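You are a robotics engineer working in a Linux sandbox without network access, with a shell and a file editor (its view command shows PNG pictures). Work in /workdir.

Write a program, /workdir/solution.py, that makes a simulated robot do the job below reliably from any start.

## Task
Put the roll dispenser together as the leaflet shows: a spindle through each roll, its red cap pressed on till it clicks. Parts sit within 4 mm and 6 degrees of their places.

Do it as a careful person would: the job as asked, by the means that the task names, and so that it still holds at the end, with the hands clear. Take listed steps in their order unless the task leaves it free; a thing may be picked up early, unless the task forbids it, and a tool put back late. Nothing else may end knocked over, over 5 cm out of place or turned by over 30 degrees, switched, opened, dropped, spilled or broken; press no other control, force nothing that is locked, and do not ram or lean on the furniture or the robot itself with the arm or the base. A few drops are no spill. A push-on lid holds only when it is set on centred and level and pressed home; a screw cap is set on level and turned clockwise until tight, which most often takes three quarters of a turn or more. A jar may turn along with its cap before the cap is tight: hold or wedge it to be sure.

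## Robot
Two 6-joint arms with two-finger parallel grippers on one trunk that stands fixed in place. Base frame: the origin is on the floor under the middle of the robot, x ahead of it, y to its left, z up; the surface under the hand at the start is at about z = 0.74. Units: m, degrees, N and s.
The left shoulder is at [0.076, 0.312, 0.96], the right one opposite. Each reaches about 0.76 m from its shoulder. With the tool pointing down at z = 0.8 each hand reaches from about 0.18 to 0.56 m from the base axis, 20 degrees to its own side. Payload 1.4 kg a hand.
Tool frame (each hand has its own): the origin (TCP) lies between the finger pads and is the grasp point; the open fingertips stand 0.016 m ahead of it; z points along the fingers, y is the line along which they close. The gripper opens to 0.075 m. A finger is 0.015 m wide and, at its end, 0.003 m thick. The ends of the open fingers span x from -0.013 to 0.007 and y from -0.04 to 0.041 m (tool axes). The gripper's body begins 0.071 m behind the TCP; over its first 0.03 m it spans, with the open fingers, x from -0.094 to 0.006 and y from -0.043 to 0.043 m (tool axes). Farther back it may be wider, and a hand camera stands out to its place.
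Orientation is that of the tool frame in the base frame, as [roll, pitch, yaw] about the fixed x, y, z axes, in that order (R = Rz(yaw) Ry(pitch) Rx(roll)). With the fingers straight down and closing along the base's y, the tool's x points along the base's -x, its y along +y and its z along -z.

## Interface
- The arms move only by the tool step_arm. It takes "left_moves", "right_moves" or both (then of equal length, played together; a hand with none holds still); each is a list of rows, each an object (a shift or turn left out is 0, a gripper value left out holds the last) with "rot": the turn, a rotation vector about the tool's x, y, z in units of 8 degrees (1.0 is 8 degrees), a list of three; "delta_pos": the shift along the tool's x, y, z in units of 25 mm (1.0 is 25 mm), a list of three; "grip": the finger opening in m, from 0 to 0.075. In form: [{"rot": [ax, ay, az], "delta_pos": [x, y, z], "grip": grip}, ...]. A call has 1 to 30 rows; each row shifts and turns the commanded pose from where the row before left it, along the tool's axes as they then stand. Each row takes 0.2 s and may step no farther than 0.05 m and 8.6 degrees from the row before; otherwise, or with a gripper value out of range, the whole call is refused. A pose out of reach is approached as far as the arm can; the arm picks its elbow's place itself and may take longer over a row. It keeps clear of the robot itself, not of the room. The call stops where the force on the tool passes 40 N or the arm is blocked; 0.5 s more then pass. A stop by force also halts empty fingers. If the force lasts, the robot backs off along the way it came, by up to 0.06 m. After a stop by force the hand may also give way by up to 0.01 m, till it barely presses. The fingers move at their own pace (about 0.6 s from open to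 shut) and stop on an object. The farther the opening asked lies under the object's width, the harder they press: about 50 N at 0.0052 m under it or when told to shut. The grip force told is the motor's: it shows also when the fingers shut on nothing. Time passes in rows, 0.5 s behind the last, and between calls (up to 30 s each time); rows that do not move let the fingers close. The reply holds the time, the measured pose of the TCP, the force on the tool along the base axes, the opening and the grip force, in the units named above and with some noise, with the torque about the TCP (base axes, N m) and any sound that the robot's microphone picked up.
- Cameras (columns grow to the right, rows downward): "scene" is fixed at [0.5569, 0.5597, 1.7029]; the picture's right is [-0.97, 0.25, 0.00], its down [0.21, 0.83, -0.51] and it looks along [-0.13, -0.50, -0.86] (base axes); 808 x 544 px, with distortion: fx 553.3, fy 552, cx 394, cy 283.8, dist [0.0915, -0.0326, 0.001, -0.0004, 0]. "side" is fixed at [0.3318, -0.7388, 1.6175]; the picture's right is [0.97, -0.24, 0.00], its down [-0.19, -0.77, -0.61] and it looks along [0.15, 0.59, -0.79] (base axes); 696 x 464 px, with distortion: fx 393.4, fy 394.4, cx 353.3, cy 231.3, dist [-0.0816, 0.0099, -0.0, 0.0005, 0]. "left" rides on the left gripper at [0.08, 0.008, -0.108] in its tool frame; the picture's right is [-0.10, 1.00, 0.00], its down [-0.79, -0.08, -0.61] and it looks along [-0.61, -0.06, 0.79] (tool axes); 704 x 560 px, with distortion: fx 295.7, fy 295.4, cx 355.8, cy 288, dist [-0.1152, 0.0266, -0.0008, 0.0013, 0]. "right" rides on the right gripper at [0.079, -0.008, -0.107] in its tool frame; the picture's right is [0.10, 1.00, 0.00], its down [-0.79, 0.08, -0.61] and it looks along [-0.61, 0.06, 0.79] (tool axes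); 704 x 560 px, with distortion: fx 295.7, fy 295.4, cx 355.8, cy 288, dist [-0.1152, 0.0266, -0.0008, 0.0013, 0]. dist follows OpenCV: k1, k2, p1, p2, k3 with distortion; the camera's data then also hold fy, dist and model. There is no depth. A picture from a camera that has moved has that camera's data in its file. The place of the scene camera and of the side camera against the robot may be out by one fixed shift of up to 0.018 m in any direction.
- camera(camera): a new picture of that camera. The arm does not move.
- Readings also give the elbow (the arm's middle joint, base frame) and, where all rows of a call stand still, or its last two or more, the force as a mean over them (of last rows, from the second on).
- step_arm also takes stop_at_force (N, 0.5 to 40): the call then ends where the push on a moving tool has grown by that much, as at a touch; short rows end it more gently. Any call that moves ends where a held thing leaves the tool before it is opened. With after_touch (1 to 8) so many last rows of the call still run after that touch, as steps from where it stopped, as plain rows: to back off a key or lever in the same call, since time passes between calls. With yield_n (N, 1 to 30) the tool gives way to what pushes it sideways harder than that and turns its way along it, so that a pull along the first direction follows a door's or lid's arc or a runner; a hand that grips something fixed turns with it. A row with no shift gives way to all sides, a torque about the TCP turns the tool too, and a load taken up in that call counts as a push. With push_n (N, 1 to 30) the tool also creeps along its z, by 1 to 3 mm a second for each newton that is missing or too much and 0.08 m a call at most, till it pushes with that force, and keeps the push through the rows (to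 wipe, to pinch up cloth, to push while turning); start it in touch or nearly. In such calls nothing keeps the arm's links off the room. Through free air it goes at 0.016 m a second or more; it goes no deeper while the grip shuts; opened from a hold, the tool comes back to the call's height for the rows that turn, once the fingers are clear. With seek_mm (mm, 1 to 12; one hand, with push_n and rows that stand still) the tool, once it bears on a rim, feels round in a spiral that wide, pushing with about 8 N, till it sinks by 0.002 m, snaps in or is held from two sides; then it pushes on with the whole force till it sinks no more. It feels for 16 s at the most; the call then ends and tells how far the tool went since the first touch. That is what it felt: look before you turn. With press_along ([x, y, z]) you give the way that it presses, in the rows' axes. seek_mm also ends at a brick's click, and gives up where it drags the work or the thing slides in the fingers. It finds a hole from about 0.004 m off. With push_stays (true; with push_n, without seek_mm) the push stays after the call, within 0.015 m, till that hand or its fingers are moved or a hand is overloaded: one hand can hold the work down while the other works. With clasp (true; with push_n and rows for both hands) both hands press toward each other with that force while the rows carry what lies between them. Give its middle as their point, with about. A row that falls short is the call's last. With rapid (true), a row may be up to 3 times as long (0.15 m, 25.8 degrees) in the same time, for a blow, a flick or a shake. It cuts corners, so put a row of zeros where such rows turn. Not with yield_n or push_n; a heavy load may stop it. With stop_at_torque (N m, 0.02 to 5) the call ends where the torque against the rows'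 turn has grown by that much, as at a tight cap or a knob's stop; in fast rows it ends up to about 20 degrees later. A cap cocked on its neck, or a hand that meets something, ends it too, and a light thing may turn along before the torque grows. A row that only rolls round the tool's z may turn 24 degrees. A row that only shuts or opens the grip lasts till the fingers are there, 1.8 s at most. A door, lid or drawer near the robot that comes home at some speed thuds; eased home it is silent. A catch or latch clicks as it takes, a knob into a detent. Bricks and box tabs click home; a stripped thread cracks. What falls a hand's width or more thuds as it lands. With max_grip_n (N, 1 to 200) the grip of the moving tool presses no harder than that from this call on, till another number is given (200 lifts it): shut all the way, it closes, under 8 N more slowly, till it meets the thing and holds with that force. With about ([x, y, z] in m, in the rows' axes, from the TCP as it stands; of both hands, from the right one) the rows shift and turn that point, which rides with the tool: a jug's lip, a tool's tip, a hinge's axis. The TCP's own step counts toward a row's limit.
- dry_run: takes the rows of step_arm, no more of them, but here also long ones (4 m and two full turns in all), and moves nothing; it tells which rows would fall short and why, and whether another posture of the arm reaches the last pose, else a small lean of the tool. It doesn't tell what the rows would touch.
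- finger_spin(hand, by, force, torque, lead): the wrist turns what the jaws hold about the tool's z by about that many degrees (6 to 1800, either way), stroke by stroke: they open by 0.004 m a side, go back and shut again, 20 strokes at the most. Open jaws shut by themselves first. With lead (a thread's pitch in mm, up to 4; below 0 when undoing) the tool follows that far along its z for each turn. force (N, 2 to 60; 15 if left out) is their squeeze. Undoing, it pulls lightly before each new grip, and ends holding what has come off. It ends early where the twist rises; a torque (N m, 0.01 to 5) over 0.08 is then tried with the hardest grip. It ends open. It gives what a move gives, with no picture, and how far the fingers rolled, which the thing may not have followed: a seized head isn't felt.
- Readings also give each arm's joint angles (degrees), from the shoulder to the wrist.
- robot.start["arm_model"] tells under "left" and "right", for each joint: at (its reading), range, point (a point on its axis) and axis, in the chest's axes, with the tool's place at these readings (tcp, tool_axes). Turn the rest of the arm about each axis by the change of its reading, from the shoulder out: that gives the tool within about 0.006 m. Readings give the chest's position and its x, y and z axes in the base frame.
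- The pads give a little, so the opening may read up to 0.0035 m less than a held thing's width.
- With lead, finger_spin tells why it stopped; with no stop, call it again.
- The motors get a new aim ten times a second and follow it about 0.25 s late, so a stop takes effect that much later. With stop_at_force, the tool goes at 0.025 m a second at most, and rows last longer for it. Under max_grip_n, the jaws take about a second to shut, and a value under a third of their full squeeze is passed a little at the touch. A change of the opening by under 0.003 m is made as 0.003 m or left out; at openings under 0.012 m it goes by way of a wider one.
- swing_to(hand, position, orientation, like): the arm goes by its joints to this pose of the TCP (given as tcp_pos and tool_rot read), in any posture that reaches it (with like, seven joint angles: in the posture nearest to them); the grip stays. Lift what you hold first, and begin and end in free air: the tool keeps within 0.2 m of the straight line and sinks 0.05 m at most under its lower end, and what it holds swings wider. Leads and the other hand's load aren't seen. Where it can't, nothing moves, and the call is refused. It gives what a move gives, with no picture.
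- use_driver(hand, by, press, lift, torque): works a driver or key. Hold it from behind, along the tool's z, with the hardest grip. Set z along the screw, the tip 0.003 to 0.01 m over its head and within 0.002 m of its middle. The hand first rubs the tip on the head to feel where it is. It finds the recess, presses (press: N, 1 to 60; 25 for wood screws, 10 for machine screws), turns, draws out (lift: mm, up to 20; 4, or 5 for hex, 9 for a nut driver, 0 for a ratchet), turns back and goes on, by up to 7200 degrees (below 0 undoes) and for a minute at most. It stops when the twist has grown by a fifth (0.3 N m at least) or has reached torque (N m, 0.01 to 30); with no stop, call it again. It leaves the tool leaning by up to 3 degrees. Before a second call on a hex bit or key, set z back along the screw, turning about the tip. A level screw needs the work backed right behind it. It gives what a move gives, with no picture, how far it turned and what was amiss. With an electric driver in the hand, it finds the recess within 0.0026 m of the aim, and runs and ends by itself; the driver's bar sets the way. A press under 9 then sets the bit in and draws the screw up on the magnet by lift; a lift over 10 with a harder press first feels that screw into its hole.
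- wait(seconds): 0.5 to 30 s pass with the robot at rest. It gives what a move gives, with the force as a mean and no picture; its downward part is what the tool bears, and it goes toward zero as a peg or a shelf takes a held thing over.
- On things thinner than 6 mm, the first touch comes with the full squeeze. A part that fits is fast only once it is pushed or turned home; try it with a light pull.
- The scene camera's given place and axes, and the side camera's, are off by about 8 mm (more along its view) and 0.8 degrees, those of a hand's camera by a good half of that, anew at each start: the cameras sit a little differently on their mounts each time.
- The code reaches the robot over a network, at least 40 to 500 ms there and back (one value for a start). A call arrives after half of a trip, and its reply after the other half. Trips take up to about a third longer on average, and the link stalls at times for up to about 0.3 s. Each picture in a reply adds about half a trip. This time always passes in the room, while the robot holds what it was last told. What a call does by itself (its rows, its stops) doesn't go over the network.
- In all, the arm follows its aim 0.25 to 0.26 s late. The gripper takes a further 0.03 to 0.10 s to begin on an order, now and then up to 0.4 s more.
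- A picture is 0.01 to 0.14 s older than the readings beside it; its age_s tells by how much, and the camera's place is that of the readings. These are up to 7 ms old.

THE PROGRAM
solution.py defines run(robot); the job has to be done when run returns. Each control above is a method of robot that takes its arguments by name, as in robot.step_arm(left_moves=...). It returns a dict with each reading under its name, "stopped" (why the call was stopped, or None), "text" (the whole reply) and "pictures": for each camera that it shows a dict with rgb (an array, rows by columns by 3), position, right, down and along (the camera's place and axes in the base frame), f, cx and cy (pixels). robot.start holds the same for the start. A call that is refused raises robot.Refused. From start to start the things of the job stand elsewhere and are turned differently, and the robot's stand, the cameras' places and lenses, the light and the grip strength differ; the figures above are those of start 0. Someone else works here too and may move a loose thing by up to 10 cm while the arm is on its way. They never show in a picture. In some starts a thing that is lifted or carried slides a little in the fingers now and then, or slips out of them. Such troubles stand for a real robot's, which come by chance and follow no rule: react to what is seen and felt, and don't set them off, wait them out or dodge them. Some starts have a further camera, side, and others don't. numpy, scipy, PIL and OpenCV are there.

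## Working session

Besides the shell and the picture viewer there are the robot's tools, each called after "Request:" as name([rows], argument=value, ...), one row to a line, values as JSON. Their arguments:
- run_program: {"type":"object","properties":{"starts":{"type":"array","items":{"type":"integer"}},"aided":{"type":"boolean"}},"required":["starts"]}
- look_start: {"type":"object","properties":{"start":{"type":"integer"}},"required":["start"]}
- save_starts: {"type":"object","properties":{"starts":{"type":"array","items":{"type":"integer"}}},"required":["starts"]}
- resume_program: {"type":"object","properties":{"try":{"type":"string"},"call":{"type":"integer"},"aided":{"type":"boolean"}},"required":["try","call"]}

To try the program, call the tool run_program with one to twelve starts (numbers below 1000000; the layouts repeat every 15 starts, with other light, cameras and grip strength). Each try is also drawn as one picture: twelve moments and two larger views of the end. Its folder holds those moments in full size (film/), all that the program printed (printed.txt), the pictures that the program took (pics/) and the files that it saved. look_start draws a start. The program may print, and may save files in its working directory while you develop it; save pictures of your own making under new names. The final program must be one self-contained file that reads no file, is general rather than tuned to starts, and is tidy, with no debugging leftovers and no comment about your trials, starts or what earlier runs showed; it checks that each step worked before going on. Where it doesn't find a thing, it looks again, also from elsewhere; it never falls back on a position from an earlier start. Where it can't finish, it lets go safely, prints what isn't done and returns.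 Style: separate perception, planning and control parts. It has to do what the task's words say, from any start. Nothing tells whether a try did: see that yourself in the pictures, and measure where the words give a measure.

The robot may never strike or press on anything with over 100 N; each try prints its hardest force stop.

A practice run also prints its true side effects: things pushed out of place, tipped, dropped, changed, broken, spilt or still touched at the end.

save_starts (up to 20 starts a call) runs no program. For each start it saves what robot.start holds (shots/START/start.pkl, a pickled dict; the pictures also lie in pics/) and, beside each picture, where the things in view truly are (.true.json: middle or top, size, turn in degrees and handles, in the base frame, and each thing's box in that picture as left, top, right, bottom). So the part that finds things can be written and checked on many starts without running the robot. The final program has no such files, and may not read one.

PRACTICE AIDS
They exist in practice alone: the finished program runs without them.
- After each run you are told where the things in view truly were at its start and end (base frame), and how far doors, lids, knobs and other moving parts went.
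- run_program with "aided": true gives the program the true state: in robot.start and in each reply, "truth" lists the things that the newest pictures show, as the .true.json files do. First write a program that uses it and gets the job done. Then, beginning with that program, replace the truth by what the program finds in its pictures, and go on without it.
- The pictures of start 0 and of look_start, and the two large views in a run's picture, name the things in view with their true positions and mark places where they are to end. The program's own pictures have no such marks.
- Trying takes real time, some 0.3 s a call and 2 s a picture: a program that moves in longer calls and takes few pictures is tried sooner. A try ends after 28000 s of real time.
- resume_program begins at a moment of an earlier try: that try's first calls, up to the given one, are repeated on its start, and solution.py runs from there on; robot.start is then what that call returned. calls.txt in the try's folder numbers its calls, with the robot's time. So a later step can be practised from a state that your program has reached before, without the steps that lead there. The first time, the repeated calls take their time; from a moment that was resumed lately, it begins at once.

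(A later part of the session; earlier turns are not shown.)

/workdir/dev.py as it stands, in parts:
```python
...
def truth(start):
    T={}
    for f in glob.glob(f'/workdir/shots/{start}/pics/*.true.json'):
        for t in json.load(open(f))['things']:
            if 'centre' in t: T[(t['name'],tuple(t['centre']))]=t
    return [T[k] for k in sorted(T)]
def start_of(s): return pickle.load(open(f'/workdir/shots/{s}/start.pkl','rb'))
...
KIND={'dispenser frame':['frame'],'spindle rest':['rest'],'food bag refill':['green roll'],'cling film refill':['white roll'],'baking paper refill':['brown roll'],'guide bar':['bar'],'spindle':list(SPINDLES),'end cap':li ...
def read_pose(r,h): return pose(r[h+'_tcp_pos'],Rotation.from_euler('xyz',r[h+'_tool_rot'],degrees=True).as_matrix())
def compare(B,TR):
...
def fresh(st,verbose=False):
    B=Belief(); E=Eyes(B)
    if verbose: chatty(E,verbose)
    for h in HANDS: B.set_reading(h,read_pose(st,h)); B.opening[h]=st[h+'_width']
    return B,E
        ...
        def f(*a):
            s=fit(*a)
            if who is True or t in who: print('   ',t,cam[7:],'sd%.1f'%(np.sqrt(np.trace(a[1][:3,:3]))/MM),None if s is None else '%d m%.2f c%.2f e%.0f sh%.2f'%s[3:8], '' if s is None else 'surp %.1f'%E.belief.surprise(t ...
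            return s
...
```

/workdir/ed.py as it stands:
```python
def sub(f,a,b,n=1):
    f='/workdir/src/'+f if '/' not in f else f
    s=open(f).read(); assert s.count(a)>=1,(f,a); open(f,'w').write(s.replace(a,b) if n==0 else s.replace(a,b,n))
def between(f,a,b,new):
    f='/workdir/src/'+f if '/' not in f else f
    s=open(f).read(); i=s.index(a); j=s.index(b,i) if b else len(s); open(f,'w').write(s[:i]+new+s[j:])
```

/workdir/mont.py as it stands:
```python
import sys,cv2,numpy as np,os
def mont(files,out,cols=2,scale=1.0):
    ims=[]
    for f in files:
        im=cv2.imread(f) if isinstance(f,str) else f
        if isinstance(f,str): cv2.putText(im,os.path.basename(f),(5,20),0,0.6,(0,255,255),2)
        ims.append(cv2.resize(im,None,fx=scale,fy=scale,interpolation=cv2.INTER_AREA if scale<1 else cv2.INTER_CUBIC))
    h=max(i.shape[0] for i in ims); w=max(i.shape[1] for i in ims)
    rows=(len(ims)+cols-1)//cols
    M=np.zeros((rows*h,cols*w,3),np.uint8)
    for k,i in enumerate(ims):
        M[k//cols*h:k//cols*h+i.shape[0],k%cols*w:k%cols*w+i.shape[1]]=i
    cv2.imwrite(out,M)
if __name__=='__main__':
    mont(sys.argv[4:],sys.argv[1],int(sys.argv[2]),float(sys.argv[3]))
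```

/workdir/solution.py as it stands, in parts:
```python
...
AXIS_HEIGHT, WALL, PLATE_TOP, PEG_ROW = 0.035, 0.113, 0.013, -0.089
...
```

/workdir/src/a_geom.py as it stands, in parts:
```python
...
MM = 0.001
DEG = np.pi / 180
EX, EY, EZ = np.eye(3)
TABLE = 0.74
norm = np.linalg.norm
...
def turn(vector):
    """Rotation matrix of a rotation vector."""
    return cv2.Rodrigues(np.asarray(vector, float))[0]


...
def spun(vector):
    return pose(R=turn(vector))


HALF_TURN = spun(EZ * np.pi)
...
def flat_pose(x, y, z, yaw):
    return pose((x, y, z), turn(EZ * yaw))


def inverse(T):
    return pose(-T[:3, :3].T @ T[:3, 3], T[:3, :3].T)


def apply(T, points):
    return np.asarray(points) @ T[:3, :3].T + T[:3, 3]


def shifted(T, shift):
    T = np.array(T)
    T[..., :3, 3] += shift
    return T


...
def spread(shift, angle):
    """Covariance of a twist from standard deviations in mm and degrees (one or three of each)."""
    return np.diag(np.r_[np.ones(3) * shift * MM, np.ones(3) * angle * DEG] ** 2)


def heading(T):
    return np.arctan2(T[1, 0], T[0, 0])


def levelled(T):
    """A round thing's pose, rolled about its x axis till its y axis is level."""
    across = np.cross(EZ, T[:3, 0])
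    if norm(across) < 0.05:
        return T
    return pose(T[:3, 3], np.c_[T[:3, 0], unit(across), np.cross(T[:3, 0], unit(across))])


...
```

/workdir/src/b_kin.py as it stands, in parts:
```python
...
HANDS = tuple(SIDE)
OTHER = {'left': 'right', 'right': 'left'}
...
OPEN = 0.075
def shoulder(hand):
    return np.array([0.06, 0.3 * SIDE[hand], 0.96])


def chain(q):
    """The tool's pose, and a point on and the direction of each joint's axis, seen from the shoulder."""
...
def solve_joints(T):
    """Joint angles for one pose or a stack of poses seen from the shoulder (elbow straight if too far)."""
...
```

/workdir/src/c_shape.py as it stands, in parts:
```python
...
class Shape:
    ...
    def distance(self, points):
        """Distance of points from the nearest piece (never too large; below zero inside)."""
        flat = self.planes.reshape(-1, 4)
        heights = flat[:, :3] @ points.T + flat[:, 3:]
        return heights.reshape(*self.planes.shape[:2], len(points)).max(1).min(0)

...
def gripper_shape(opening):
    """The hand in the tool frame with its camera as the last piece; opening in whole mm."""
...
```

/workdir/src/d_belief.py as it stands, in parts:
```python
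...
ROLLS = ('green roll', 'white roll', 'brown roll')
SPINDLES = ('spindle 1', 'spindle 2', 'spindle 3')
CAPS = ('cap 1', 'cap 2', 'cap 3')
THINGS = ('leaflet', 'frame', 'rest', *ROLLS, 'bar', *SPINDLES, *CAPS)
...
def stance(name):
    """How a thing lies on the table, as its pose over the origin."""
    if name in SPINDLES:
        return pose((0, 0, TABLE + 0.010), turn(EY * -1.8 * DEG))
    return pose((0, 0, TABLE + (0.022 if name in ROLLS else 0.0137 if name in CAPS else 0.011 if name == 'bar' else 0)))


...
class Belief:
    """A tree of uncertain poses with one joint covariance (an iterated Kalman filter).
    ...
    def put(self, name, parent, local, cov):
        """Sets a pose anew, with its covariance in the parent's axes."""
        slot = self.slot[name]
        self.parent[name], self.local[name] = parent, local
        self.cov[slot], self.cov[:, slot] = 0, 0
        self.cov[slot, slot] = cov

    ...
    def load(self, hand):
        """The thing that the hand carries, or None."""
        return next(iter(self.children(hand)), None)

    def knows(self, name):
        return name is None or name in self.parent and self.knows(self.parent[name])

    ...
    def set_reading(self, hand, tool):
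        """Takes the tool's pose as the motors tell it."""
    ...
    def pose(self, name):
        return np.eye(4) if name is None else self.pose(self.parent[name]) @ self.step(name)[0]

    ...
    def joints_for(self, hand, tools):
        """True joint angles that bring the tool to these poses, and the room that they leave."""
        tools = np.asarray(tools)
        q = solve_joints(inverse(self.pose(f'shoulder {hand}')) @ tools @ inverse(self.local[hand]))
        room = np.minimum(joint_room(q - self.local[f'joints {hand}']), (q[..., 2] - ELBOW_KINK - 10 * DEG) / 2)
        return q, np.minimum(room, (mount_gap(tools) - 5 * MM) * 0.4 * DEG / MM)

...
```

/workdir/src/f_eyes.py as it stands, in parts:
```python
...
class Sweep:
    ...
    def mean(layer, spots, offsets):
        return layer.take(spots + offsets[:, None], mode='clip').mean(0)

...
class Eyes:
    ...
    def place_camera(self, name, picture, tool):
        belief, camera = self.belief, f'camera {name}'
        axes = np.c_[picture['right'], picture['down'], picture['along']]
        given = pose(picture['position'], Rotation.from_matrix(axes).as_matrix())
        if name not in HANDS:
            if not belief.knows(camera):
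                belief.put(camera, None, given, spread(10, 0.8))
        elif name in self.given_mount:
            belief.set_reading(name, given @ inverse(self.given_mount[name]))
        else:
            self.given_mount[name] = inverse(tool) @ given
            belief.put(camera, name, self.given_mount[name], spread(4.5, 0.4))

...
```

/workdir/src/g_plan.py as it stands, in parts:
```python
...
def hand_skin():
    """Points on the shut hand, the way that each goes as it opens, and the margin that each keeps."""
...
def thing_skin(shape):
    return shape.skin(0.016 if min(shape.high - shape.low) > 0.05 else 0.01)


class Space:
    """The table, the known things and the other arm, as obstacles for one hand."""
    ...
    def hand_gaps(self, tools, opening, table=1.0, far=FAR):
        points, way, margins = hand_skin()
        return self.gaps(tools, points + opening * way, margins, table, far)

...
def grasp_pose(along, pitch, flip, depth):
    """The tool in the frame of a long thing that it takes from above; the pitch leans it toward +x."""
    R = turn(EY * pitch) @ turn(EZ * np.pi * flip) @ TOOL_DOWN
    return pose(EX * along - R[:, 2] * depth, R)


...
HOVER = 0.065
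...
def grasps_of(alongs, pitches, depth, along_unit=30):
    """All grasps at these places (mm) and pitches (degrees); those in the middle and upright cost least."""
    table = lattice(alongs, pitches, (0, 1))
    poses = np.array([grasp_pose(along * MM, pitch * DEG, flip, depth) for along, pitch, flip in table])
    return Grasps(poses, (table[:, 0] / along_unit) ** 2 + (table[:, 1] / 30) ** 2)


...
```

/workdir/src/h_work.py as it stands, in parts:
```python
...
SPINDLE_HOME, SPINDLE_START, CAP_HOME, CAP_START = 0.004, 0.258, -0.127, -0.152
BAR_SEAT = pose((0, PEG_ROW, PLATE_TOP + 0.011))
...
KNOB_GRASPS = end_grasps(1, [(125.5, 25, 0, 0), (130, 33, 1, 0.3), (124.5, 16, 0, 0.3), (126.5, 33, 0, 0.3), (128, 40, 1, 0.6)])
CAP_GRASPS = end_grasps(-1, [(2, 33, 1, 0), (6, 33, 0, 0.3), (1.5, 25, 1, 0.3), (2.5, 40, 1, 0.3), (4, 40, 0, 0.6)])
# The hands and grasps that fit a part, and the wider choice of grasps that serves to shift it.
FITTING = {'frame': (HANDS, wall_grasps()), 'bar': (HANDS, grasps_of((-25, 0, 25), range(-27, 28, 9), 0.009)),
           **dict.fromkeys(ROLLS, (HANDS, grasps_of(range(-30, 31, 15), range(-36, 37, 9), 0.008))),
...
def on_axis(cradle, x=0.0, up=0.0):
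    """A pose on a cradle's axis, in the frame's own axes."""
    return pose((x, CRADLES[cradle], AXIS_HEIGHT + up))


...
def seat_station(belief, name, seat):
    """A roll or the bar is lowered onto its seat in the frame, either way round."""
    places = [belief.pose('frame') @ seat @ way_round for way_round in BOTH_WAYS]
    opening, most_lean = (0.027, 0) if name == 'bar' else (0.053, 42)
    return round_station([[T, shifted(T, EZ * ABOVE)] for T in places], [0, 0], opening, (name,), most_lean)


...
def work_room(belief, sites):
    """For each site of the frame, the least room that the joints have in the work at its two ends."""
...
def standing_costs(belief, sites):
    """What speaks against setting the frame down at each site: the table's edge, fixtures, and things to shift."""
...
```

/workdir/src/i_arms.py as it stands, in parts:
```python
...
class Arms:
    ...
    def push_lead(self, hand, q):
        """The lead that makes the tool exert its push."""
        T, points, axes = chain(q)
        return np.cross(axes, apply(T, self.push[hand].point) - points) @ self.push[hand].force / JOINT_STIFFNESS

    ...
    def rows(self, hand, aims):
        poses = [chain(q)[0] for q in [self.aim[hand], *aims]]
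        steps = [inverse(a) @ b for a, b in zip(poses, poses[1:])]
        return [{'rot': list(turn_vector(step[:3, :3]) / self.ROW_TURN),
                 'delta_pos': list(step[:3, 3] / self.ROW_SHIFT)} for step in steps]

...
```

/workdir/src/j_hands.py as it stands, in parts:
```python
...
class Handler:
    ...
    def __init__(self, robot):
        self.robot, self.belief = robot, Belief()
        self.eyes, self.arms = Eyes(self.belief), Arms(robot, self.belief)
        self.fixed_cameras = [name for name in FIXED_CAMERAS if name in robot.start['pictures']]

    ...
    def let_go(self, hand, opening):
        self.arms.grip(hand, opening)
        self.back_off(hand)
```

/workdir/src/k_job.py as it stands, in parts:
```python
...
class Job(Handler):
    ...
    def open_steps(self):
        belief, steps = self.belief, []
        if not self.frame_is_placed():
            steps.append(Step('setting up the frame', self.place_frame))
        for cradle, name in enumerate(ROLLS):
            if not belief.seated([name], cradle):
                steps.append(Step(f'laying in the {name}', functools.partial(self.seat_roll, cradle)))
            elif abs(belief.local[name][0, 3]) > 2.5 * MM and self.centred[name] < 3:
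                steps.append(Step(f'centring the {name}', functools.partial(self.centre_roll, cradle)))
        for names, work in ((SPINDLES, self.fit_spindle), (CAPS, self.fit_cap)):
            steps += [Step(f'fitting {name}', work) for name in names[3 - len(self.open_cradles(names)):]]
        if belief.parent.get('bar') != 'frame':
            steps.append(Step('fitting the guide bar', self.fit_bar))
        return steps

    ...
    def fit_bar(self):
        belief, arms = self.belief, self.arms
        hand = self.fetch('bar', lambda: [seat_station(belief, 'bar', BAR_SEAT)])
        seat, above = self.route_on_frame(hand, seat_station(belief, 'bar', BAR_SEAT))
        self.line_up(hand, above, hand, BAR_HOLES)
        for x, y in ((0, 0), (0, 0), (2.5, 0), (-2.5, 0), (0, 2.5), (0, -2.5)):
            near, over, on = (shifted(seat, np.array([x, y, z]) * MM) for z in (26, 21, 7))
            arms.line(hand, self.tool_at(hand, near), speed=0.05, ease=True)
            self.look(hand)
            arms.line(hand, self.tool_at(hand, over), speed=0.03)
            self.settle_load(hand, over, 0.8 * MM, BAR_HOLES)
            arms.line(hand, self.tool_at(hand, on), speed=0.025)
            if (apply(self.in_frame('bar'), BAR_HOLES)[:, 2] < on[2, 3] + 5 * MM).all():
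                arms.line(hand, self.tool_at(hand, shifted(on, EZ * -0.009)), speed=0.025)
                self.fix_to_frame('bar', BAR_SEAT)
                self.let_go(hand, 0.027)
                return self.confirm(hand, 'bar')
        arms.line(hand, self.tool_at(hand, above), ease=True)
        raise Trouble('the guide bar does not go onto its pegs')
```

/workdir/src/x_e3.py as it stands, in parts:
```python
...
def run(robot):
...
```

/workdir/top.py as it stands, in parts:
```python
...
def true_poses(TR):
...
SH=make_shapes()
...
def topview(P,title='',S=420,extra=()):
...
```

```bash
cd /workdir && cat > fake.py <<'EOF'
"""Offline kinematic stand-in for the robot: exercises planner + job logic."""
import sys
_argv=sys.argv; __name__='x'
exec(open('/workdir/top.py').read())
import traceback
LEAFLET={0:(.722,-.065,-85),1:(.689,.23,-94),2:(.698,.038,-89),3:(.741,.095,-90),4:(.627,-.284,-88),5:(.732,-.383,-75),6:(.726,.118,-85),7:(.725,-.064,-79),8:(.743,.14,-78),9:(.713,.05,-92),10:(.672,.276,-89),11:(.738,-.239,-83),12:(.769,-.051,-95),13:(.724,.122,-94),14:(.714,-.322,-89)}
def tops():
    if not os.path.exists('/workdir/tops.pkl'):
        out={}
        for s in range(15):
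            st=start_of(s); B,E=fresh(st); E.see('scene',st['pictures']['scene']); out[s]=B.table_top
        pickle.dump(out,open('/workdir/tops.pkl','wb'))
    return pickle.load(open('/workdir/tops.pkl','rb'))
class Fake:
    class Refused(Exception): pass
    def __init__(s,start,verbose=0,jitter=0):
        st=start_of(start); s.layout=start%15; s.verbose=verbose; s.rng=np.random.default_rng(start+100*jitter)
        s.P=true_poses(truth(start)); x,y,a=LEAFLET[s.layout]; s.P['leaflet']=flat_pose(x,y,TABLE,a*DEG)
        if jitter:
            D=flat_pose(*s.rng.normal(size=2)*0.008,0,s.rng.normal()*1*DEG); s.P={n:D@T for n,T in s.P.items()}
        for n in s.P:
            if n not in SPINDLES: s.P[n]=flat_pose(*s.P[n][:2,3],0,heading(s.P[n]))@stance(n)
        if s.P['rest'][:3,0]@s.P['spindle 1'][:3,0]<0: s.P['rest']=s.P['rest']@HALF_TURN
        for n,T in zip(SPINDLES,REST_SLOTS): s.P[n]=s.P['rest']@T
        s.P0=dict(s.P)
        s.tool={h:read_pose(st,h) for h in HANDS}; s.aim=dict(s.tool); s.w=dict.fromkeys(HANDS,OPEN); s.held={h:None for h in HANDS}
        s.t=0; s.pics=0; s.calls=0; s.cpu=time.process_time(); s.compute=0; s.worst=0; s.heard=None; s.clicked=set(); s.on_rest=set(SPINDLES); s.frames=[]
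        s.mount={h:inverse(s.tool[h])@pose(st['pictures'][h]['position'],Rotation.from_matrix(np.c_[st['pictures'][h]['right'],st['pictures'][h]['down'],st['pictures'][h]['along']]).as_matrix()) for h in HANDS}
        s.start=s.reply(); s.start['pictures']=dict.fromkeys(('scene','left','right')); s.touch={}
    def reply(s):
        r={'time':s.t,'stopped':None,'heard':s.heard}; s.heard=None
        for h in HANDS:
            r[h+'_tcp_pos']=s.tool[h][:3,3]; r[h+'_tool_rot']=Rotation.from_matrix(s.tool[h][:3,:3]).as_euler('xyz',degrees=True); r[h+'_width']=s.w[h]
        s.cpu=time.process_time(); return r
    def enter(s):
        d=time.process_time()-s.cpu; s.compute+=d; s.worst=max(s.worst,d); s.t+=d+0.3; s.calls+=1
        if s.verbose>1 and d>1.5: print('      [compute %.1f]'%d,[f.name for f in traceback.extract_stack()[3:-2]][-5:])
    def wait(s,seconds): s.enter(); s.t+=seconds; return s.reply()
    def camera(s,camera): s.enter(); s.pics+=1; s.t+=0.7; r=s.reply(); r['pictures']={camera:None}; return r
    def step_arm(s,left_moves=None,right_moves=None,max_grip_n=None):
        s.enter(); M={h:m for h,m in (('left',left_moves),('right',right_moves)) if m}
        n=len(next(iter(M.values()))); assert 1<=n<=30 and all(len(m)==n for m in M.values()); s.t+=0.2*n+0.5
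        for k in range(n):
            for h,m in M.items():
                r=m[k]; dp=np.array(r['delta_pos'])*.025; dr=np.array(r['rot'])*8*DEG
                if norm(dp)>0.05 or norm(dr)>8.6*DEG: raise s.Refused('row too long %s %s'%(dp,dr/DEG))
                s.aim[h]=s.aim[h]@pose(dp,turn(dr))
                q=solve_joints(shifted(s.aim[h],-shoulder(h))); q0=q
                for _ in range(4): q=q0-s.job.arms.push_lead(h,q)
                before=s.tool[h]; s.tool[h]=shifted(chain(q)[0],shoulder(h))
                if 'grip' in r: s.grip(h,r['grip'])
                if s.held[h]:
                    name,local=s.held[h]; T=s.tool[h]@local; s.P[name]=T
                    if name in SPINDLES and norm(before[:3,3]-s.tool[h][:3,3])>2*MM: s.on_rest.discard(name)
                if s.w[h]<2*MM:
                    for name in ('bar',*ROLLS):
                        tip=apply(s.tool[h],EZ*.014); d=SH[name].distance(apply(inverse(s.P[name]),tip[None]))[0]
                        if d<0.012 and abs((s.tool[h]-before)[2,3])<1*MM: s.P[name]=shifted(s.P[name],(s.tool[h]-before)[:3,3]*(1,1,0))
                s.check(h)
        if s.held['left'] and s.held['left'][0] in CAPS and norm(s.job.arms.push['left'].force)>10 and s.held['left'][0] not in s.clicked:
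            s.clicked.add(s.held['left'][0]); s.heard='snap'
        return s.reply()
    def check(s,h):
        pts,way,_=hand_skin(); W=apply(s.tool[h],pts+s.w[h]*way); load=s.held[h] and s.held[h][0]
        where=[f.name for f in traceback.extract_stack() if f.name.startswith(('fit_','seat_','place_','shift','hook','begin','inspect','recover'))]
        def note(a,b,d):
            if d<0: key=(where[-1] if where else '',a,b); s.touch[key]=min(s.touch.get(key,0),round(d/MM,1))
        note(h,'table',W[:,2].min()-TABLE)
        for n,T in s.P.items():
            if n!=load and norm(T[:3,3]-s.tool[h][:3,3])<0.45: note(h,n,SH[n].distance(apply(inverse(T),W)).min())
        o=OTHER[h]; note(h,o,gripper_shape(round(s.w[o]/MM)).distance(apply(inverse(s.tool[o]),W)).min()-0.005)
        if load:
            L=apply(s.P[load],thing_skin(SH[load]))
            for n,T in s.P.items():
                if n!=load and not(load in SPINDLES+CAPS and n in ROLLS+SPINDLES and where[-1] in('fit_spindle','fit_cap') and (n in ROLLS or load in CAPS)) and norm(T[:3,3]-s.P[load][:3,3])<0.45: note(load,n,SH[n].distance(apply(inverse(T),L)).min()+3.5*MM)
    def grip(s,h,g):
        if g>=s.w[h]:
            if s.held[h]:
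                name=s.held[h][0]; T=s.P[name]; s.held[h]=None; F=inverse(s.P['frame'])@T
                if name!='frame' and max(abs(F[:2,3]))<0.15 and (max(abs(F[:2,3]))<0.105 or name in CAPS):
                    if name in ROLLS or name=='bar': F[2,3]=AXIS_HEIGHT if name in ROLLS else BAR_SEAT[2,3]
                    if name in CAPS: F[0,3]=CAP_HOME
                    s.P[name]=s.P['frame']@levelled(F)
                else: s.P[name]=flat_pose(*T[:2,3],0,heading(T))@stance(name)
                s.frames.append(topview(s.P,'%d %s %s'%(s.layout,h,name),300))
                if s.verbose: print('   %5.0f %s let go %s at'%(s.t,h,name),(s.P[name][:3,3]/MM).round(),round(heading(s.P[name])/DEG),'lean %.0f'%(np.arccos(-s.tool[h][2,2])/DEG))
            s.w[h]=g; return
        s.w[h]=g
        if g==0:
            s.t+=1
            for name,T in s.P.items():
                if name in HOLDS and SH[name].distance(apply(inverse(T),apply(s.tool[h],[(0,0,.006),(0,0,.012),(-.006,0,.006)]))).min()<0.001 and (name!='frame' or not any(norm(s.P[r][:3,3]-T[:3,3])<.1 for r in ROLLS)):
                    s.w[h]=HOLDS[name].width; s.held[h]=(name,inverse(s.tool[h])@T)
                    if s.verbose: print('   %5.0f %s took %s'%(s.t,h,name),'lean %.0f'%(np.arccos(-s.tool[h][2,2])/DEG))
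                    break
class FakeEyes:
    def __init__(s,B,R): s.B,s.R=B,R
    def see(s,name,picture,tool=None,wanted=()):
        B,R=s.B,s.R; seen=set(); R.t+=1.2
        if name in HANDS: B.put('camera '+name,name,R.mount[name],spread(1,.1))
        else: B.table_top=TOPS[R.layout]
        for n in THINGS:
            T=R.P[n]
            if name in HANDS:
                p=apply(inverse(R.tool[name]@R.mount[name])@T,SH[n].patches[0][0])
                if ((p[:,2]>0.03)&(abs(p[:,0])<1.3*p[:,2])&(abs(p[:,1])<p[:,2])).mean()<0.3: continue
            par=B.parent.get(n,'rest' if n in R.on_rest and B.knows('rest') else None)
            if not B.knows(par): continue
            B.put(n,par,inverse(B.pose(par))@T,spread(.5,.1)); seen.add(n)
            if n in CAPS: B.mouth_votes[n]+=0.35
        return seen
TOPS=tops()
def trial(start,verbose=0,jitter=0):
    R=Fake(start,verbose,jitter); J=Job(R); R.job=J; J.eyes=FakeEyes(J.belief,R)
    try: J.run()
    except Exception: traceback.print_exc(limit=-4)
    print('== %d: t %.0f calls %d pics %d compute %.0f (worst %.1f) real~%.0f min'%(start,R.t,R.calls,R.pics,R.compute,R.worst,(2.3*R.t+3*R.pics+120)/60),'frame',(R.P['frame'][:2,3]/MM).round(),round(heading(R.P['frame'])/DEG),'takes',len(R.frames),R.touch or '',flush=True)
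    return R,J
if len(_argv)>1 and _argv[0].endswith('fake.py'):
    v=int(_argv[1]); ims=[]
    for a in _argv[2:]:
        R,J=trial(int(a.split('.')[0]),v,int((a+'.0').split('.')[1])); ims+=R.frames if len(_argv)==3 else R.frames[-1:]
    if ims: mont(ims,'/workdir/v/a.png',4,1.0)
EOF
time python3 fake.py 2 7
```

```text
      [compute 4.1] ['take', 'approach', 'go', 'travel', 'play']
      47 left took green roll lean 0
      59 left let go green roll at [430. 540. 762.] 0 lean 0
      72 left took frame lean 10
      82 left let go frame at [410. 120. 740.] -85 lean 10
      95 left took green roll lean nan
     107 left let go green roll at [485. 127. 776.] -85 lean nan
     123 left took white roll lean 30
     140 left let go white roll at [426. 122. 776.] -85 lean 0
     157 left took brown roll lean 0
     172 left let go brown roll at [366. 116. 776.] 95 lean 0
     186 right took spindle 2 lean 16
     210 right let go spindle 2 at [486. 124. 777.] -85 lean 16
     223 right took spindle 1 lean 25
     244 right let go spindle 1 at [426. 119. 777.] -85 lean 25
     257 right took spindle 3 lean 20
     279 right let go spindle 3 at [366. 113. 777.] -85 lean 20
     294 left took cap 2 lean 33
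     304 right took spindle 2 lean 25
     318 left let go cap 2 at [474. 253. 779.] -85 lean 33
     322 right let go spindle 2 at [486. 124. 777.] -85 lean 25
     334 left took cap 1 lean 25
     347 right took spindle 3 lean 33
     362 left let go cap 1 at [355. 243. 779.] -85 lean 25
     366 right let go spindle 3 at [366. 113. 777.] -85 lean 33
     378 left took cap 3 lean 12
     392 left let go cap 3 at [550. 480. 754.] 90 lean 0
     404 left took cap 3 lean 33
     413 right took spindle 1 lean 33
     433 left let go cap 3 at [415. 248. 779.] -85 lean 33
     436 right let go spindle 1 at [426. 119. 777.] -85 lean 33
     450 right took bar lean 0
     459 right let go bar at [ 460. -450.  751.] 0 lean 0
     471 right took bar lean 0
     480 right let go bar at [ 460. -450.  751.] 0 lean 0
     491 right took bar lean 0
     500 right let go bar at [ 460. -450.  751.] 0 lean nan
Trying again: no grasp fits the bar
     528 right took bar lean 0
     537 right let go bar at [ 460. -450.  751.] 0 lean 0
     548 right took bar lean 0
     557 right let go bar at [ 460. -450.  751.] 0 lean 0
     568 right took bar lean 0
     577 right let go bar at [ 460. -450.  751.] 0 lean 0
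Trying again: no grasp fits the bar
     599 right took bar lean 0
     607 right let go bar at [ 460. -450.  751.] 0 lean 0
     619 right took bar lean 0
     628 right let go bar at [ 460. -450.  751.] 0 lean 0
     639 right took bar lean 0
     648 right let go bar at [ 460. -450.  751.] 0 lean 0
Trying again: no grasp fits the bar
     669 right took bar lean 0
     678 right let go bar at [ 460. -450.  751.] 0 lean 0
     690 right took bar lean 0
     699 right let go bar at [ 460. -450.  751.] 0 lean 0
     710 right took bar lean 0
     719 right let go bar at [ 460. -450.  751.] 0 lean 0
Trying again: no grasp fits the bar
     740 right took bar lean 0
     749 right let go bar at [ 460. -450.  751.] 0 lean 0
     760 right took bar lean 0
     769 right let go bar at [ 460. -450.  751.] 0 lean 0
     781 right took bar lean 0
     790 right let go bar at [ 460. -450.  751.] 0 lean 0
Trying again: no grasp fits the bar
     811 right took bar lean 0
     820 right let go bar at [ 460. -450.  751.] 0 lean 0
     831 right took bar lean 0
     840 right let go bar at [ 460. -450.  751.] 0 lean 0
     851 right took bar lean 0
     860 right let go bar at [ 460. -450.  751.] 0 lean 0
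Trying again: no grasp fits the bar
Not done: fitting the guide bar
== 7: t 877 calls 472 pics 110 compute 25 (worst 4.1) real~41 min frame [410. 120.] -85 takes 33 {('fit_cap', 'spindle 2', 'cap 2'): np.float64(-4.7), ('fit_cap', 'left', 'frame'): np.float64(-3.9), ('fit_cap', 'right', 'frame'): np.float64(-4.0), ('fit_cap', 'right', 'green roll'): np.float64(-3.4), ('fit_cap', 'spindle 2', 'frame'): np.float64(-0.4), ('fit_cap', 'spindle 3', 'cap 1'): np.float64(-4.1), ('fit_cap', 'right', 'brown roll'): np.float64(-8.0), ('fit_cap', 'cap 1', 'frame'): np.float64(-0.3), ('fit_cap', 'spindle 1', 'cap 3'): np.float64(-4.1), ('fit_cap', 'right', 'white roll'): np.float64(-7.1)}/workdir/fake.py:94: RuntimeWarning: invalid value encountered in arccos
  if s.verbose: print('   %5.0f %s took %s'%(s.t,h,name),'lean %.0f'%(np.arccos(-s.tool[h][2,2])/DEG))
/workdir/fake.py:86: RuntimeWarning: invalid value encountered in arccos
  if s.verbose: print('   %5.0f %s let go %s at'%(s.t,h,name),(s.P[name][:3,3]/MM).round(),round(heading(s.P[name])/DEG),'lean %.0f'%(np.arccos(-s.tool[h][2,2])/DEG))

real	1m45.159s
user	2m45.709s
sys	0m1.252s
```

```bash
cd /workdir && cat ed.py && python3 - <<'EOF'
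exec(open('ed.py').read())
s=open('fake.py').read()
s=s.replace("                s.check(h)\n","                if k==n-1 or s.job.arms.push[h] is s.pushed.get(h): s.check(h)\n        s.pushed=dict(s.job.arms.push)\n")
s=s.replace("s.touch={}","s.touch={}; s.pushed={}")
s=s.replace("note(h,n,SH[n].distance(apply(inverse(T),W)).min())","note(h,n,near(SH[n],apply(inverse(T),W)))")
s=s.replace("SH[n].distance(apply(inverse(T),L)).min()+3.5*MM","near(SH[n],apply(inverse(T),L))+3.5*MM")
s=s.replace("gripper_shape(round(s.w[o]/MM)).distance(apply(inverse(s.tool[o]),W)).min()-0.005","near(gripper_shape(round(s.w[o]/MM)),apply(inverse(s.tool[o]),W))-0.005")
s=s.replace("class Fake:","def near(sh,p):\n    p=p[((p>sh.low-.006)&(p<sh.high+.006)).all(1)]\n    return sh.distance(p).min() if len(p) else 1\nclass Fake:")
s=s.replace("round(d/MM,1)","round(float(d)/MM,1)").replace("np.arccos(-s.tool[h][2,2])","np.arccos(min(1,-s.tool[h][2,2]))")
s=s.replace("not(load in SPINDLES+CAPS and n in ROLLS+SPINDLES and where[-1] in('fit_spindle','fit_cap') and (n in ROLLS or load in CAPS))","not(load in SPINDLES+CAPS and where[-1] in('fit_spindle','fit_cap') and (n in ROLLS and load in SPINDLES or load in CAPS and n in SPINDLES or load in SPINDLES and n in CAPS))")
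s=s.replace("import sys\n","import sys,os\nos.environ['OMP_NUM_THREADS']=os.environ['OPENBLAS_NUM_THREADS']='1'\n",1)
open('fake.py','w').write(s)
EOF
cat > t9.py <<'EOF'
exec(open('dev.py').read())
B=Belief()
for h in HANDS: B.set_reading(h,PARKING[h])
B.put('frame',None,flat_pose(.41,.12,TABLE,-85*DEG),spread(1,1))
for k,n in enumerate(ROLLS): B.put(n,'frame',on_axis(k),spread(1,1))
S=Space(B,'left',other_arm=False)
for depth in (9,11,13,15):
  for op in (24,25,26,27):
    print(depth,op,np.array([S.hand_gaps(B.pose('frame')@BAR_SEAT@grasp_pose(0,p*DEG,0,depth*MM),op*MM,2.5,.008)[0]/MM for p in (-27,-18,-9,0,9,18,27)]))
EOF
python3 t9.py
```

```text
def sub(f,a,b,n=1):
    f='/workdir/src/'+f if '/' not in f else f
    s=open(f).read(); assert s.count(a)>=1,(f,a); open(f,'w').write(s.replace(a,b) if n==0 else s.replace(a,b,n))
def between(f,a,b,new):
    f='/workdir/src/'+f if '/' not in f else f
    s=open(f).read(); i=s.index(a); j=s.index(b,i) if b else len(s); open(f,'w').write(s[:i]+new+s[j:])
9 24 [ 1.05  1.95  2.41  2.52  0.49 -5.73 -6.96]
9 25 [ 0.7   1.94  2.06  2.34  0.14 -5.73 -6.96]
9 26 [ 0.35  1.86  1.7   1.91 -0.22 -5.5  -6.96]
9 27 [-0.01  1.38  1.35  1.42 -0.57 -5.   -6.96]
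11 24 [ 2.31  2.56  3.26  2.59  1.89 -6.35 -6.5 ]
11 25 [ 1.96  2.51  3.07  2.59  1.51 -6.   -6.  ]
11 26 [ 1.61  2.21  2.59  2.59  1.16 -5.5  -5.5 ]
11 27 [ 1.25  1.87  2.14  2.32  0.81 -5.   -5.18]
13 24 [ 2.86  2.88  2.65  3.15  2.54 -5.01 -6.5 ]
13 25 [ 2.86  2.53  2.3   2.87  2.54 -4.66 -6.  ]
13 26 [ 2.43  2.17  2.17  2.51  2.54 -4.3  -5.5 ]
13 27 [ 1.95  1.82  2.17  2.16  2.19 -3.95 -5.  ]
15 24 [ 2.38  2.37  2.41  2.75  2.83 -3.66 -6.5 ]
15 25 [ 2.09  2.37  2.41  2.75  2.59 -3.31 -6.  ]
15 26 [ 2.09  2.37  2.41  2.53  2.24 -2.96 -5.5 ]
15 27 [ 1.85  2.37  2.41  2.18  1.88 -2.6  -5.  ]
```

```bash
cd /workdir && python3 - <<'EOF'
exec(open('ed.py').read())
sub('h_work.py',"range(-27, 28, 9), 0.009)","range(-27, 28, 9), 0.012)")
sub('h_work.py',"(0.027, 0) if name == 'bar'","(0.026, 0) if name == 'bar'")
sub('k_job.py',"self.let_go(hand, 0.027)","self.let_go(hand, 0.026)")
EOF
(timeout 570 python3 fake.py 0 0 1 2 3 4 5 6 > f0.txt 2>&1 &) ; timeout 570 python3 fake.py 0 7 8 9 10 11 12 13 14 > f1.txt 2>&1; sleep 5; cut -c1-420 f0.txt f1.txt | uniq -c
```

```text
      1 The dispenser is put together.
      1 == 0: t 468 calls 228 pics 53 compute 11 (worst 3.7) real~23 min frame [350.  60.] -75 takes 15 
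      6 Trying again: no grasp fits the bar
      1 Not done: fitting the guide bar
      1 == 1: t 917 calls 496 pics 116 compute 28 (worst 3.7) real~43 min frame [320. 320.] -90 takes 35 
      1 The dispenser is put together.
      1 == 2: t 490 calls 238 pics 56 compute 12 (worst 5.5) real~24 min frame [319. 100.] -95 takes 16 {('fit_bar', 'bar', 'frame'): -0.9}
      1 The dispenser is put together.
      1 == 3: t 495 calls 246 pics 58 compute 12 (worst 2.4) real~24 min frame [320. 140.] -95 takes 16 {('hook', 'right', 'bar'): -0.7, ('fit_bar', 'bar', 'frame'): -0.9}
      6 Trying again: the left hand has no clear way
      1 Not done: fitting spindle 2, fitting spindle 3, fitting cap 1, fitting cap 2, fitting cap 3, fitting the guide bar
      1 == 4: t 471 calls 232 pics 58 compute 16 (worst 4.8) real~23 min frame [ 320. -180.] -95 takes 15 
      1 The dispenser is put together.
      1 == 5: t 487 calls 236 pics 55 compute 12 (worst 3.1) real~23 min frame [ 365. -160.] -100 takes 16 
      1 The dispenser is put together.
      1 == 6: t 474 calls 237 pics 56 compute 10 (worst 4.4) real~23 min frame [365. 240.] -85 takes 16 {('fit_bar', 'bar', 'frame'): -0.9}
      1 The dispenser is put together.
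      1 == 7: t 493 calls 238 pics 56 compute 11 (worst 3.9) real~24 min frame [410. 120.] -85 takes 16 
      6 Trying again: no grasp fits the bar
      1 Not done: fitting the guide bar
      1 == 8: t 951 calls 507 pics 118 compute 28 (worst 3.7) real~44 min frame [335. 300.] -90 takes 36 
      1 The dispenser is put together.
      1 == 9: t 447 calls 224 pics 53 compute 9 (worst 3.6) real~22 min frame [335. 120.] -90 takes 15 
      1 Trying again: no grasp fits the bar
      1 While clearing the hands: the left hand cannot reach there
      5 Trying again: no grasp fits the bar
      1 Not done: fitting the guide bar
      1 == 10: t 928 calls 497 pics 116 compute 25 (worst 2.3) real~43 min frame [320. 340.] -95 takes 35 
      1 The dispenser is put together.
      1 == 11: t 547 calls 266 pics 62 compute 14 (worst 5.5) real~26 min frame [ 350. -200.] -100 takes 18 {('shift', 'right', 'table'): -0.2}
      1 The dispenser is put together.
      1 == 12: t 474 calls 237 pics 56 compute 11 (worst 4.3) real~23 min frame [484. 100.] -90 takes 16 
      1 The dispenser is put together.
      1 == 13: t 505 calls 250 pics 59 compute 9 (worst 2.5) real~24 min frame [409. 100.] -90 takes 17 {('fit_bar', 'bar', 'frame'): -0.1}
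      6 Trying again: the spindles cannot be brought to the frame
      1 Not done: fitting spindle 1, fitting spindle 2, fitting spindle 3, fitting cap 1, fitting cap 2, fitting cap 3, fitting the guide bar
      1 == 14: t 768 calls 417 pics 101 compute 30 (worst 4.0) real~36 min frame [319. 139.] -90 takes 30 
```

```bash
cd /workdir && python3 - <<'EOF'
exec(open('ed.py').read())
between('h_work.py',"def work_room(","def standing_costs(",'''def work_room(belief, sites):
    """For each site of the frame, the least room that the joints have at its two ends and at its pegs."""
    leans = np.array([spun(EX * lean * DEG) for lean in (-20, -10, 0, 10)])
    rooms = []
    for hand, xs, grasps in (('right', (SPINDLE_HOME, SPINDLE_START), KNOB_GRASPS), ('left', (CAP_HOME, CAP_START), CAP_GRASPS)):
        for cradle in (0, 2):
            tools = np.array([on_axis(cradle, x, 0.01) @ leans[:, None] @ grasps.poses[:2] for x in xs])
            room = belief.joints_for(hand, sites[:, None, None, None] @ tools)[1].min(1)
            rooms.append((room - np.array([4, 1.5, 0, 1.5])[:, None] * DEG).max((1, 2)))
    tools = np.array([shifted(BAR_SEAT, EZ * up) @ grasps_of([0], (-9, 0, 9), 0.012).poses for up in (0, HOVER)])
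    rooms.append(np.max([belief.joints_for(hand, sites[:, None, None] @ tools)[1].min(1).max(1) for hand in HANDS], 0))
    return np.min(rooms, 0)


''')
EOF
(timeout 570 python3 fake.py 1 14 > f0.txt 2>&1; cp v/a.png v/b.png ) & timeout 570 python3 fake.py 1 4 > f1.txt 2>&1; wait; head -30 f0.txt | cut -c1-300; head -30 f1.txt | cut -c1-300
```

```text
      45 left took cap 2 lean 9
      54 left let go cap 2 at [550. 210. 754.] -30 lean 9
      66 left took cap 3 lean 9
      77 left let go cap 3 at [550. 300. 754.] 0 lean 9
      89 right took frame lean 20
     104 right let go frame at [349. 259. 740.] -90 lean 20
     122 left took green roll lean 18
     134 left let go green roll at [425. 259. 776.] -90 lean 18
     147 left took white roll lean 30
     158 left let go white roll at [365. 259. 776.] -90 lean 0
     174 left took brown roll lean 0
     185 left let go brown roll at [305. 259. 776.] -90 lean 0
     202 left took cap 1 lean 18
     212 left let go cap 1 at [550.  90. 754.] -60 lean 18
     225 right took spindle 1 lean 18
     235 right let go spindle 1 at [ 250. -480.  750.] -90 lean 20
     246 right took spindle 1 lean 2
     255 right let go spindle 1 at [ 250. -480.  750.] -90 lean 2
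     267 right took spindle 1 lean 2
     276 right let go spindle 1 at [ 250. -480.  750.] -90 lean 2
Trying again: the spindles cannot be brought to the frame
     305 right took spindle 1 lean 2
     314 right let go spindle 1 at [ 250. -480.  750.] -90 lean 2
     326 right took spindle 1 lean 2
     335 right let go spindle 1 at [ 250. -480.  750.] -90 lean 2
     347 right took spindle 1 lean 2
     356 right let go spindle 1 at [ 250. -480.  750.] -90 lean 2
     367 right took spindle 1 lean 2
     376 right let go spindle 1 at [ 250. -480.  750.] -90 lean 2
Trying again: the spindles cannot be brought to the frame
      47 right took green roll lean 0
Trying again: the right hand has no clear way
      59 right let go green roll at [ 280. -210.  762.] -90 lean 0
      83 right took green roll lean 0
      93 right let go green roll at [ 280. -390.  762.] -60 lean 0
     108 left took brown roll lean 15
     121 left let go brown roll at [550. 150. 762.] 60 lean 11
     133 right took frame lean 0
     143 right let go frame at [ 365. -140.  740.] -105 lean 0
     155 right took green roll lean 0
     171 right let go green roll at [ 438. -160.  775.] 75 lean 0
     189 left took white roll lean 45
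     201 left let go white roll at [ 550. -240.  762.] -90 lean 48
     219 right took white roll lean 0
     233 right let go white roll at [ 380. -144.  775.] 75 lean 0
     249 left took brown roll lean 11
     263 left let go brown roll at [ 322. -129.  775.] -105 lean 9
     276 right took spindle 1 lean 34
     301 right let go spindle 1 at [ 437. -163.  777.] -105 lean 16
     314 right took bar lean 0
     329 right let go bar at [ 550. -240.  751.] -90 lean 0
     342 right took spindle 2 lean 36
     356 right let go spindle 2 at [250. 150. 750.] 60 lean 38
     375 left took spindle 2 lean 2
     386 left let go spindle 2 at [550. 180. 750.] 150 lean 2
     398 left took spindle 2 lean 2
     407 left let go spindle 2 at [550. 180. 750.] 150 lean 2
Trying again: the spindles cannot be brought to the frame
     432 left took spindle 2 lean 2
     441 left let go spindle 2 at [550. 180. 750.] 150 lean 2
```

View /workdir/v/a.png

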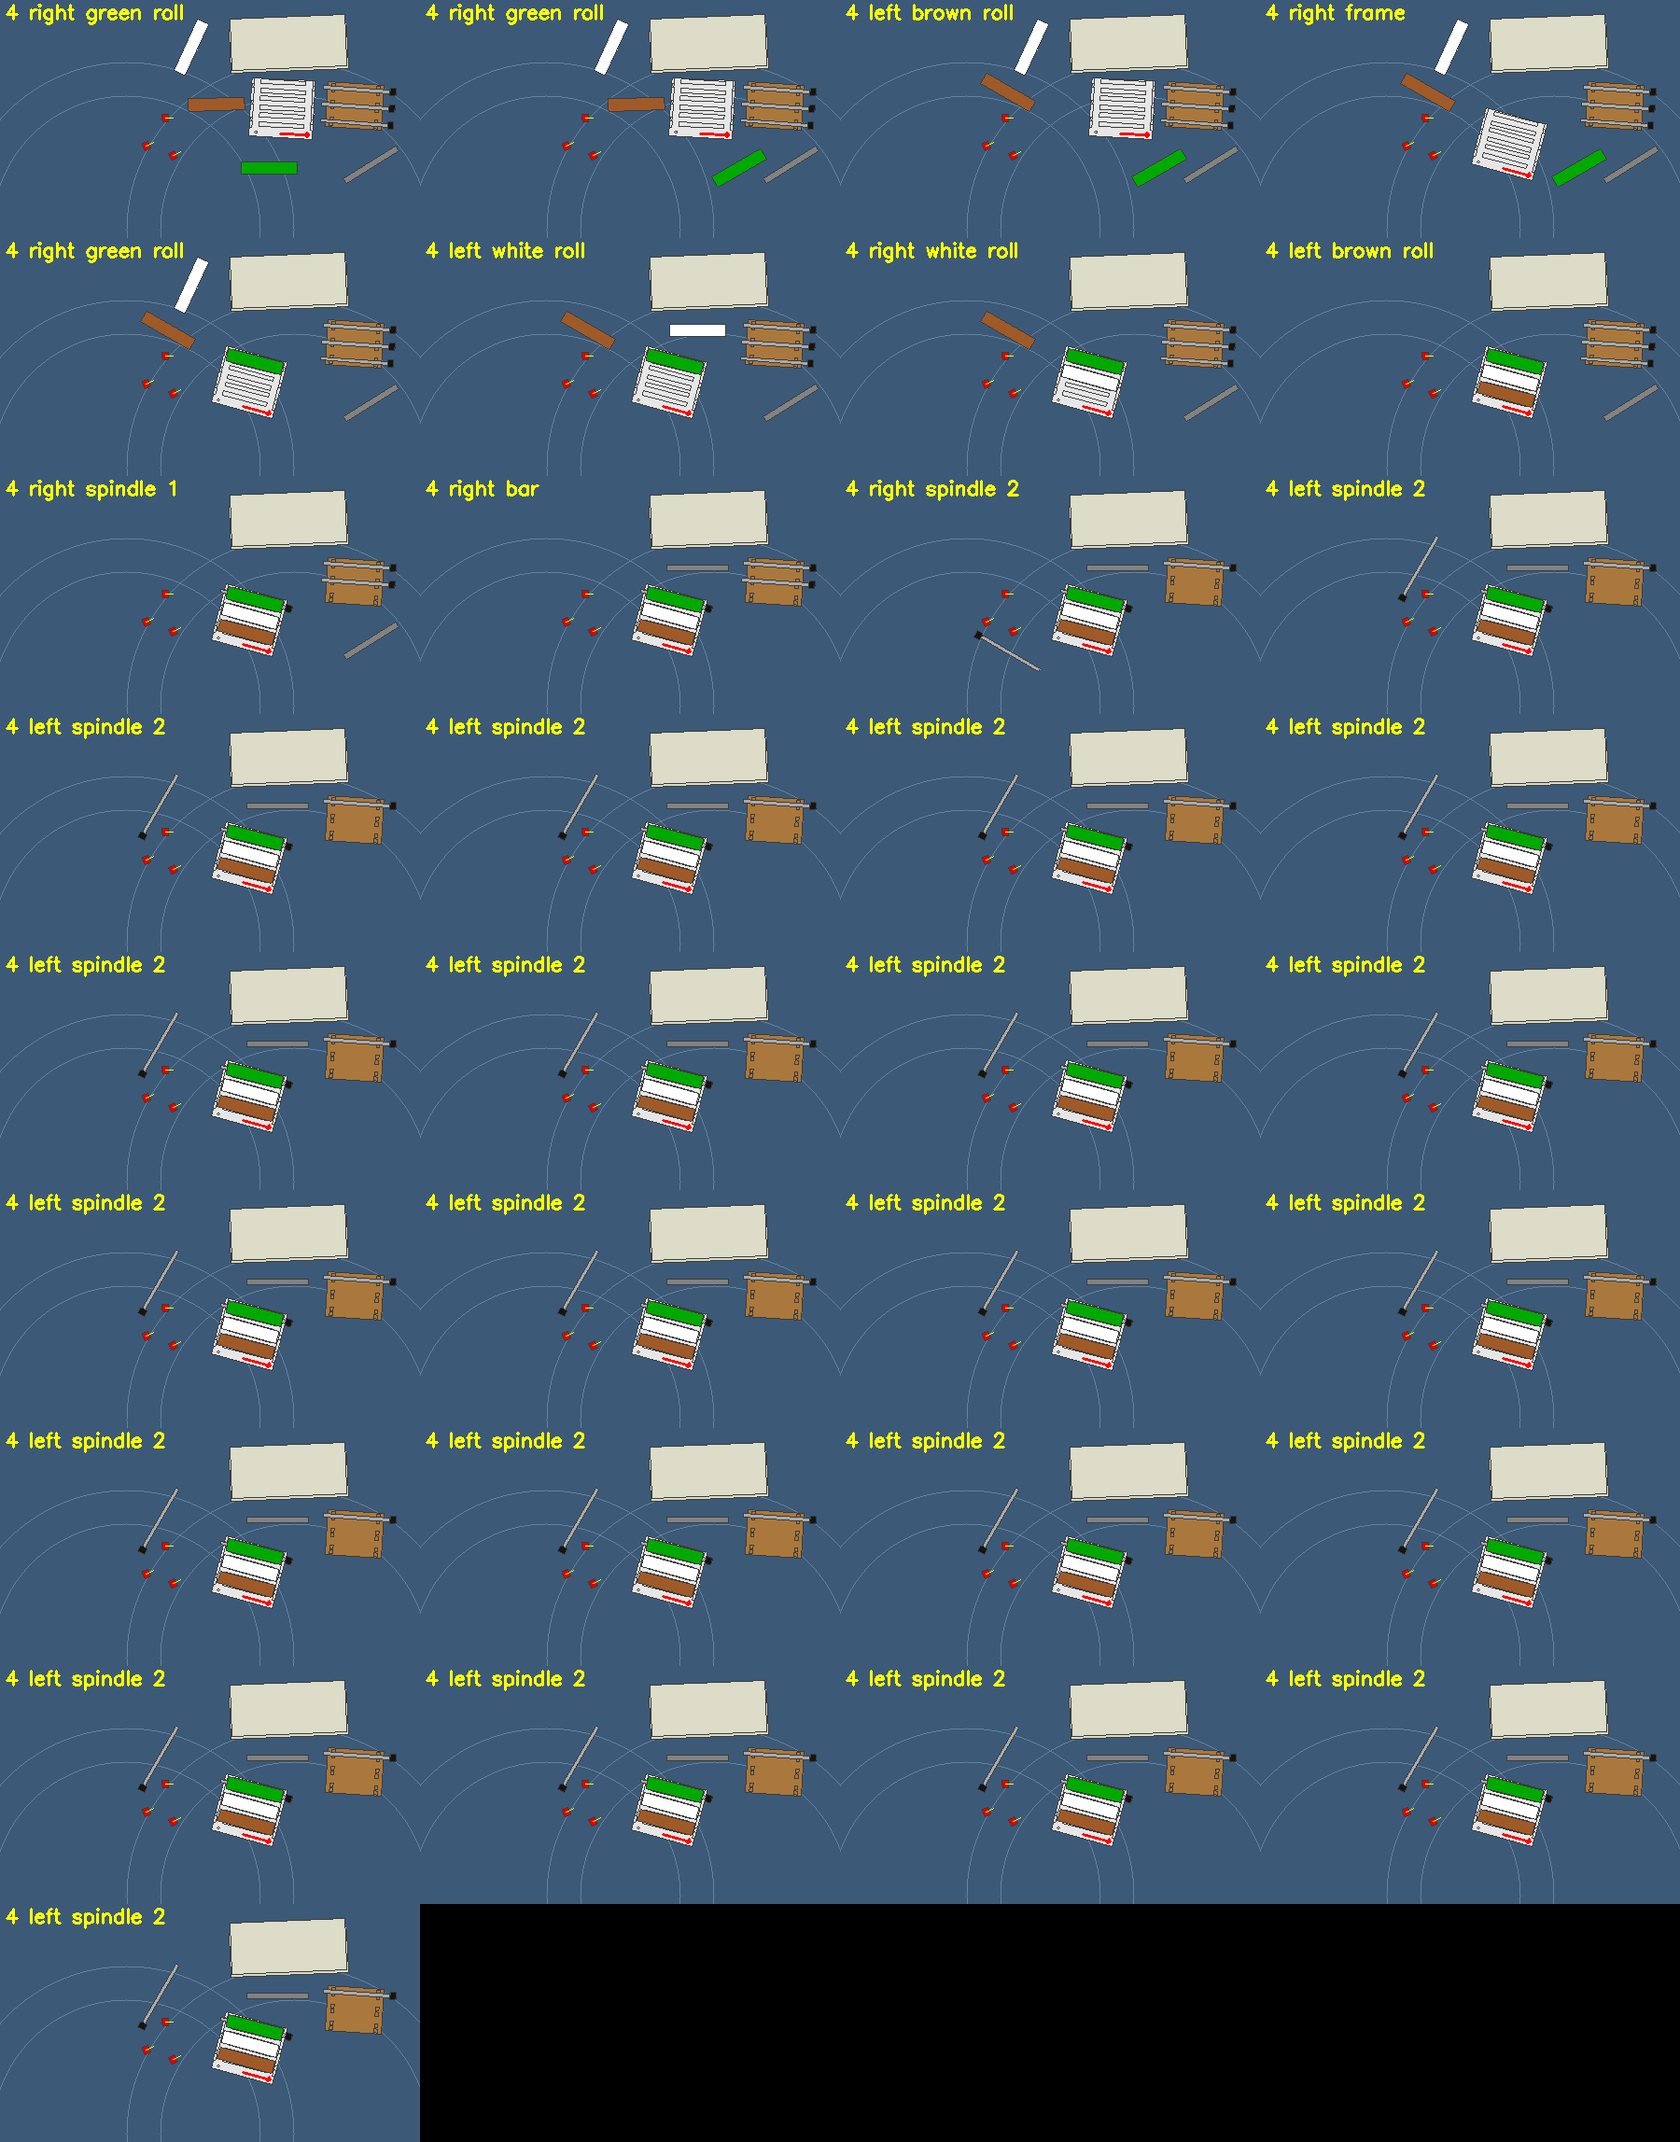

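```bash
cd /workdir && python3 top.py && cp v/a.png v/c.png
```

```text
(no output)
```

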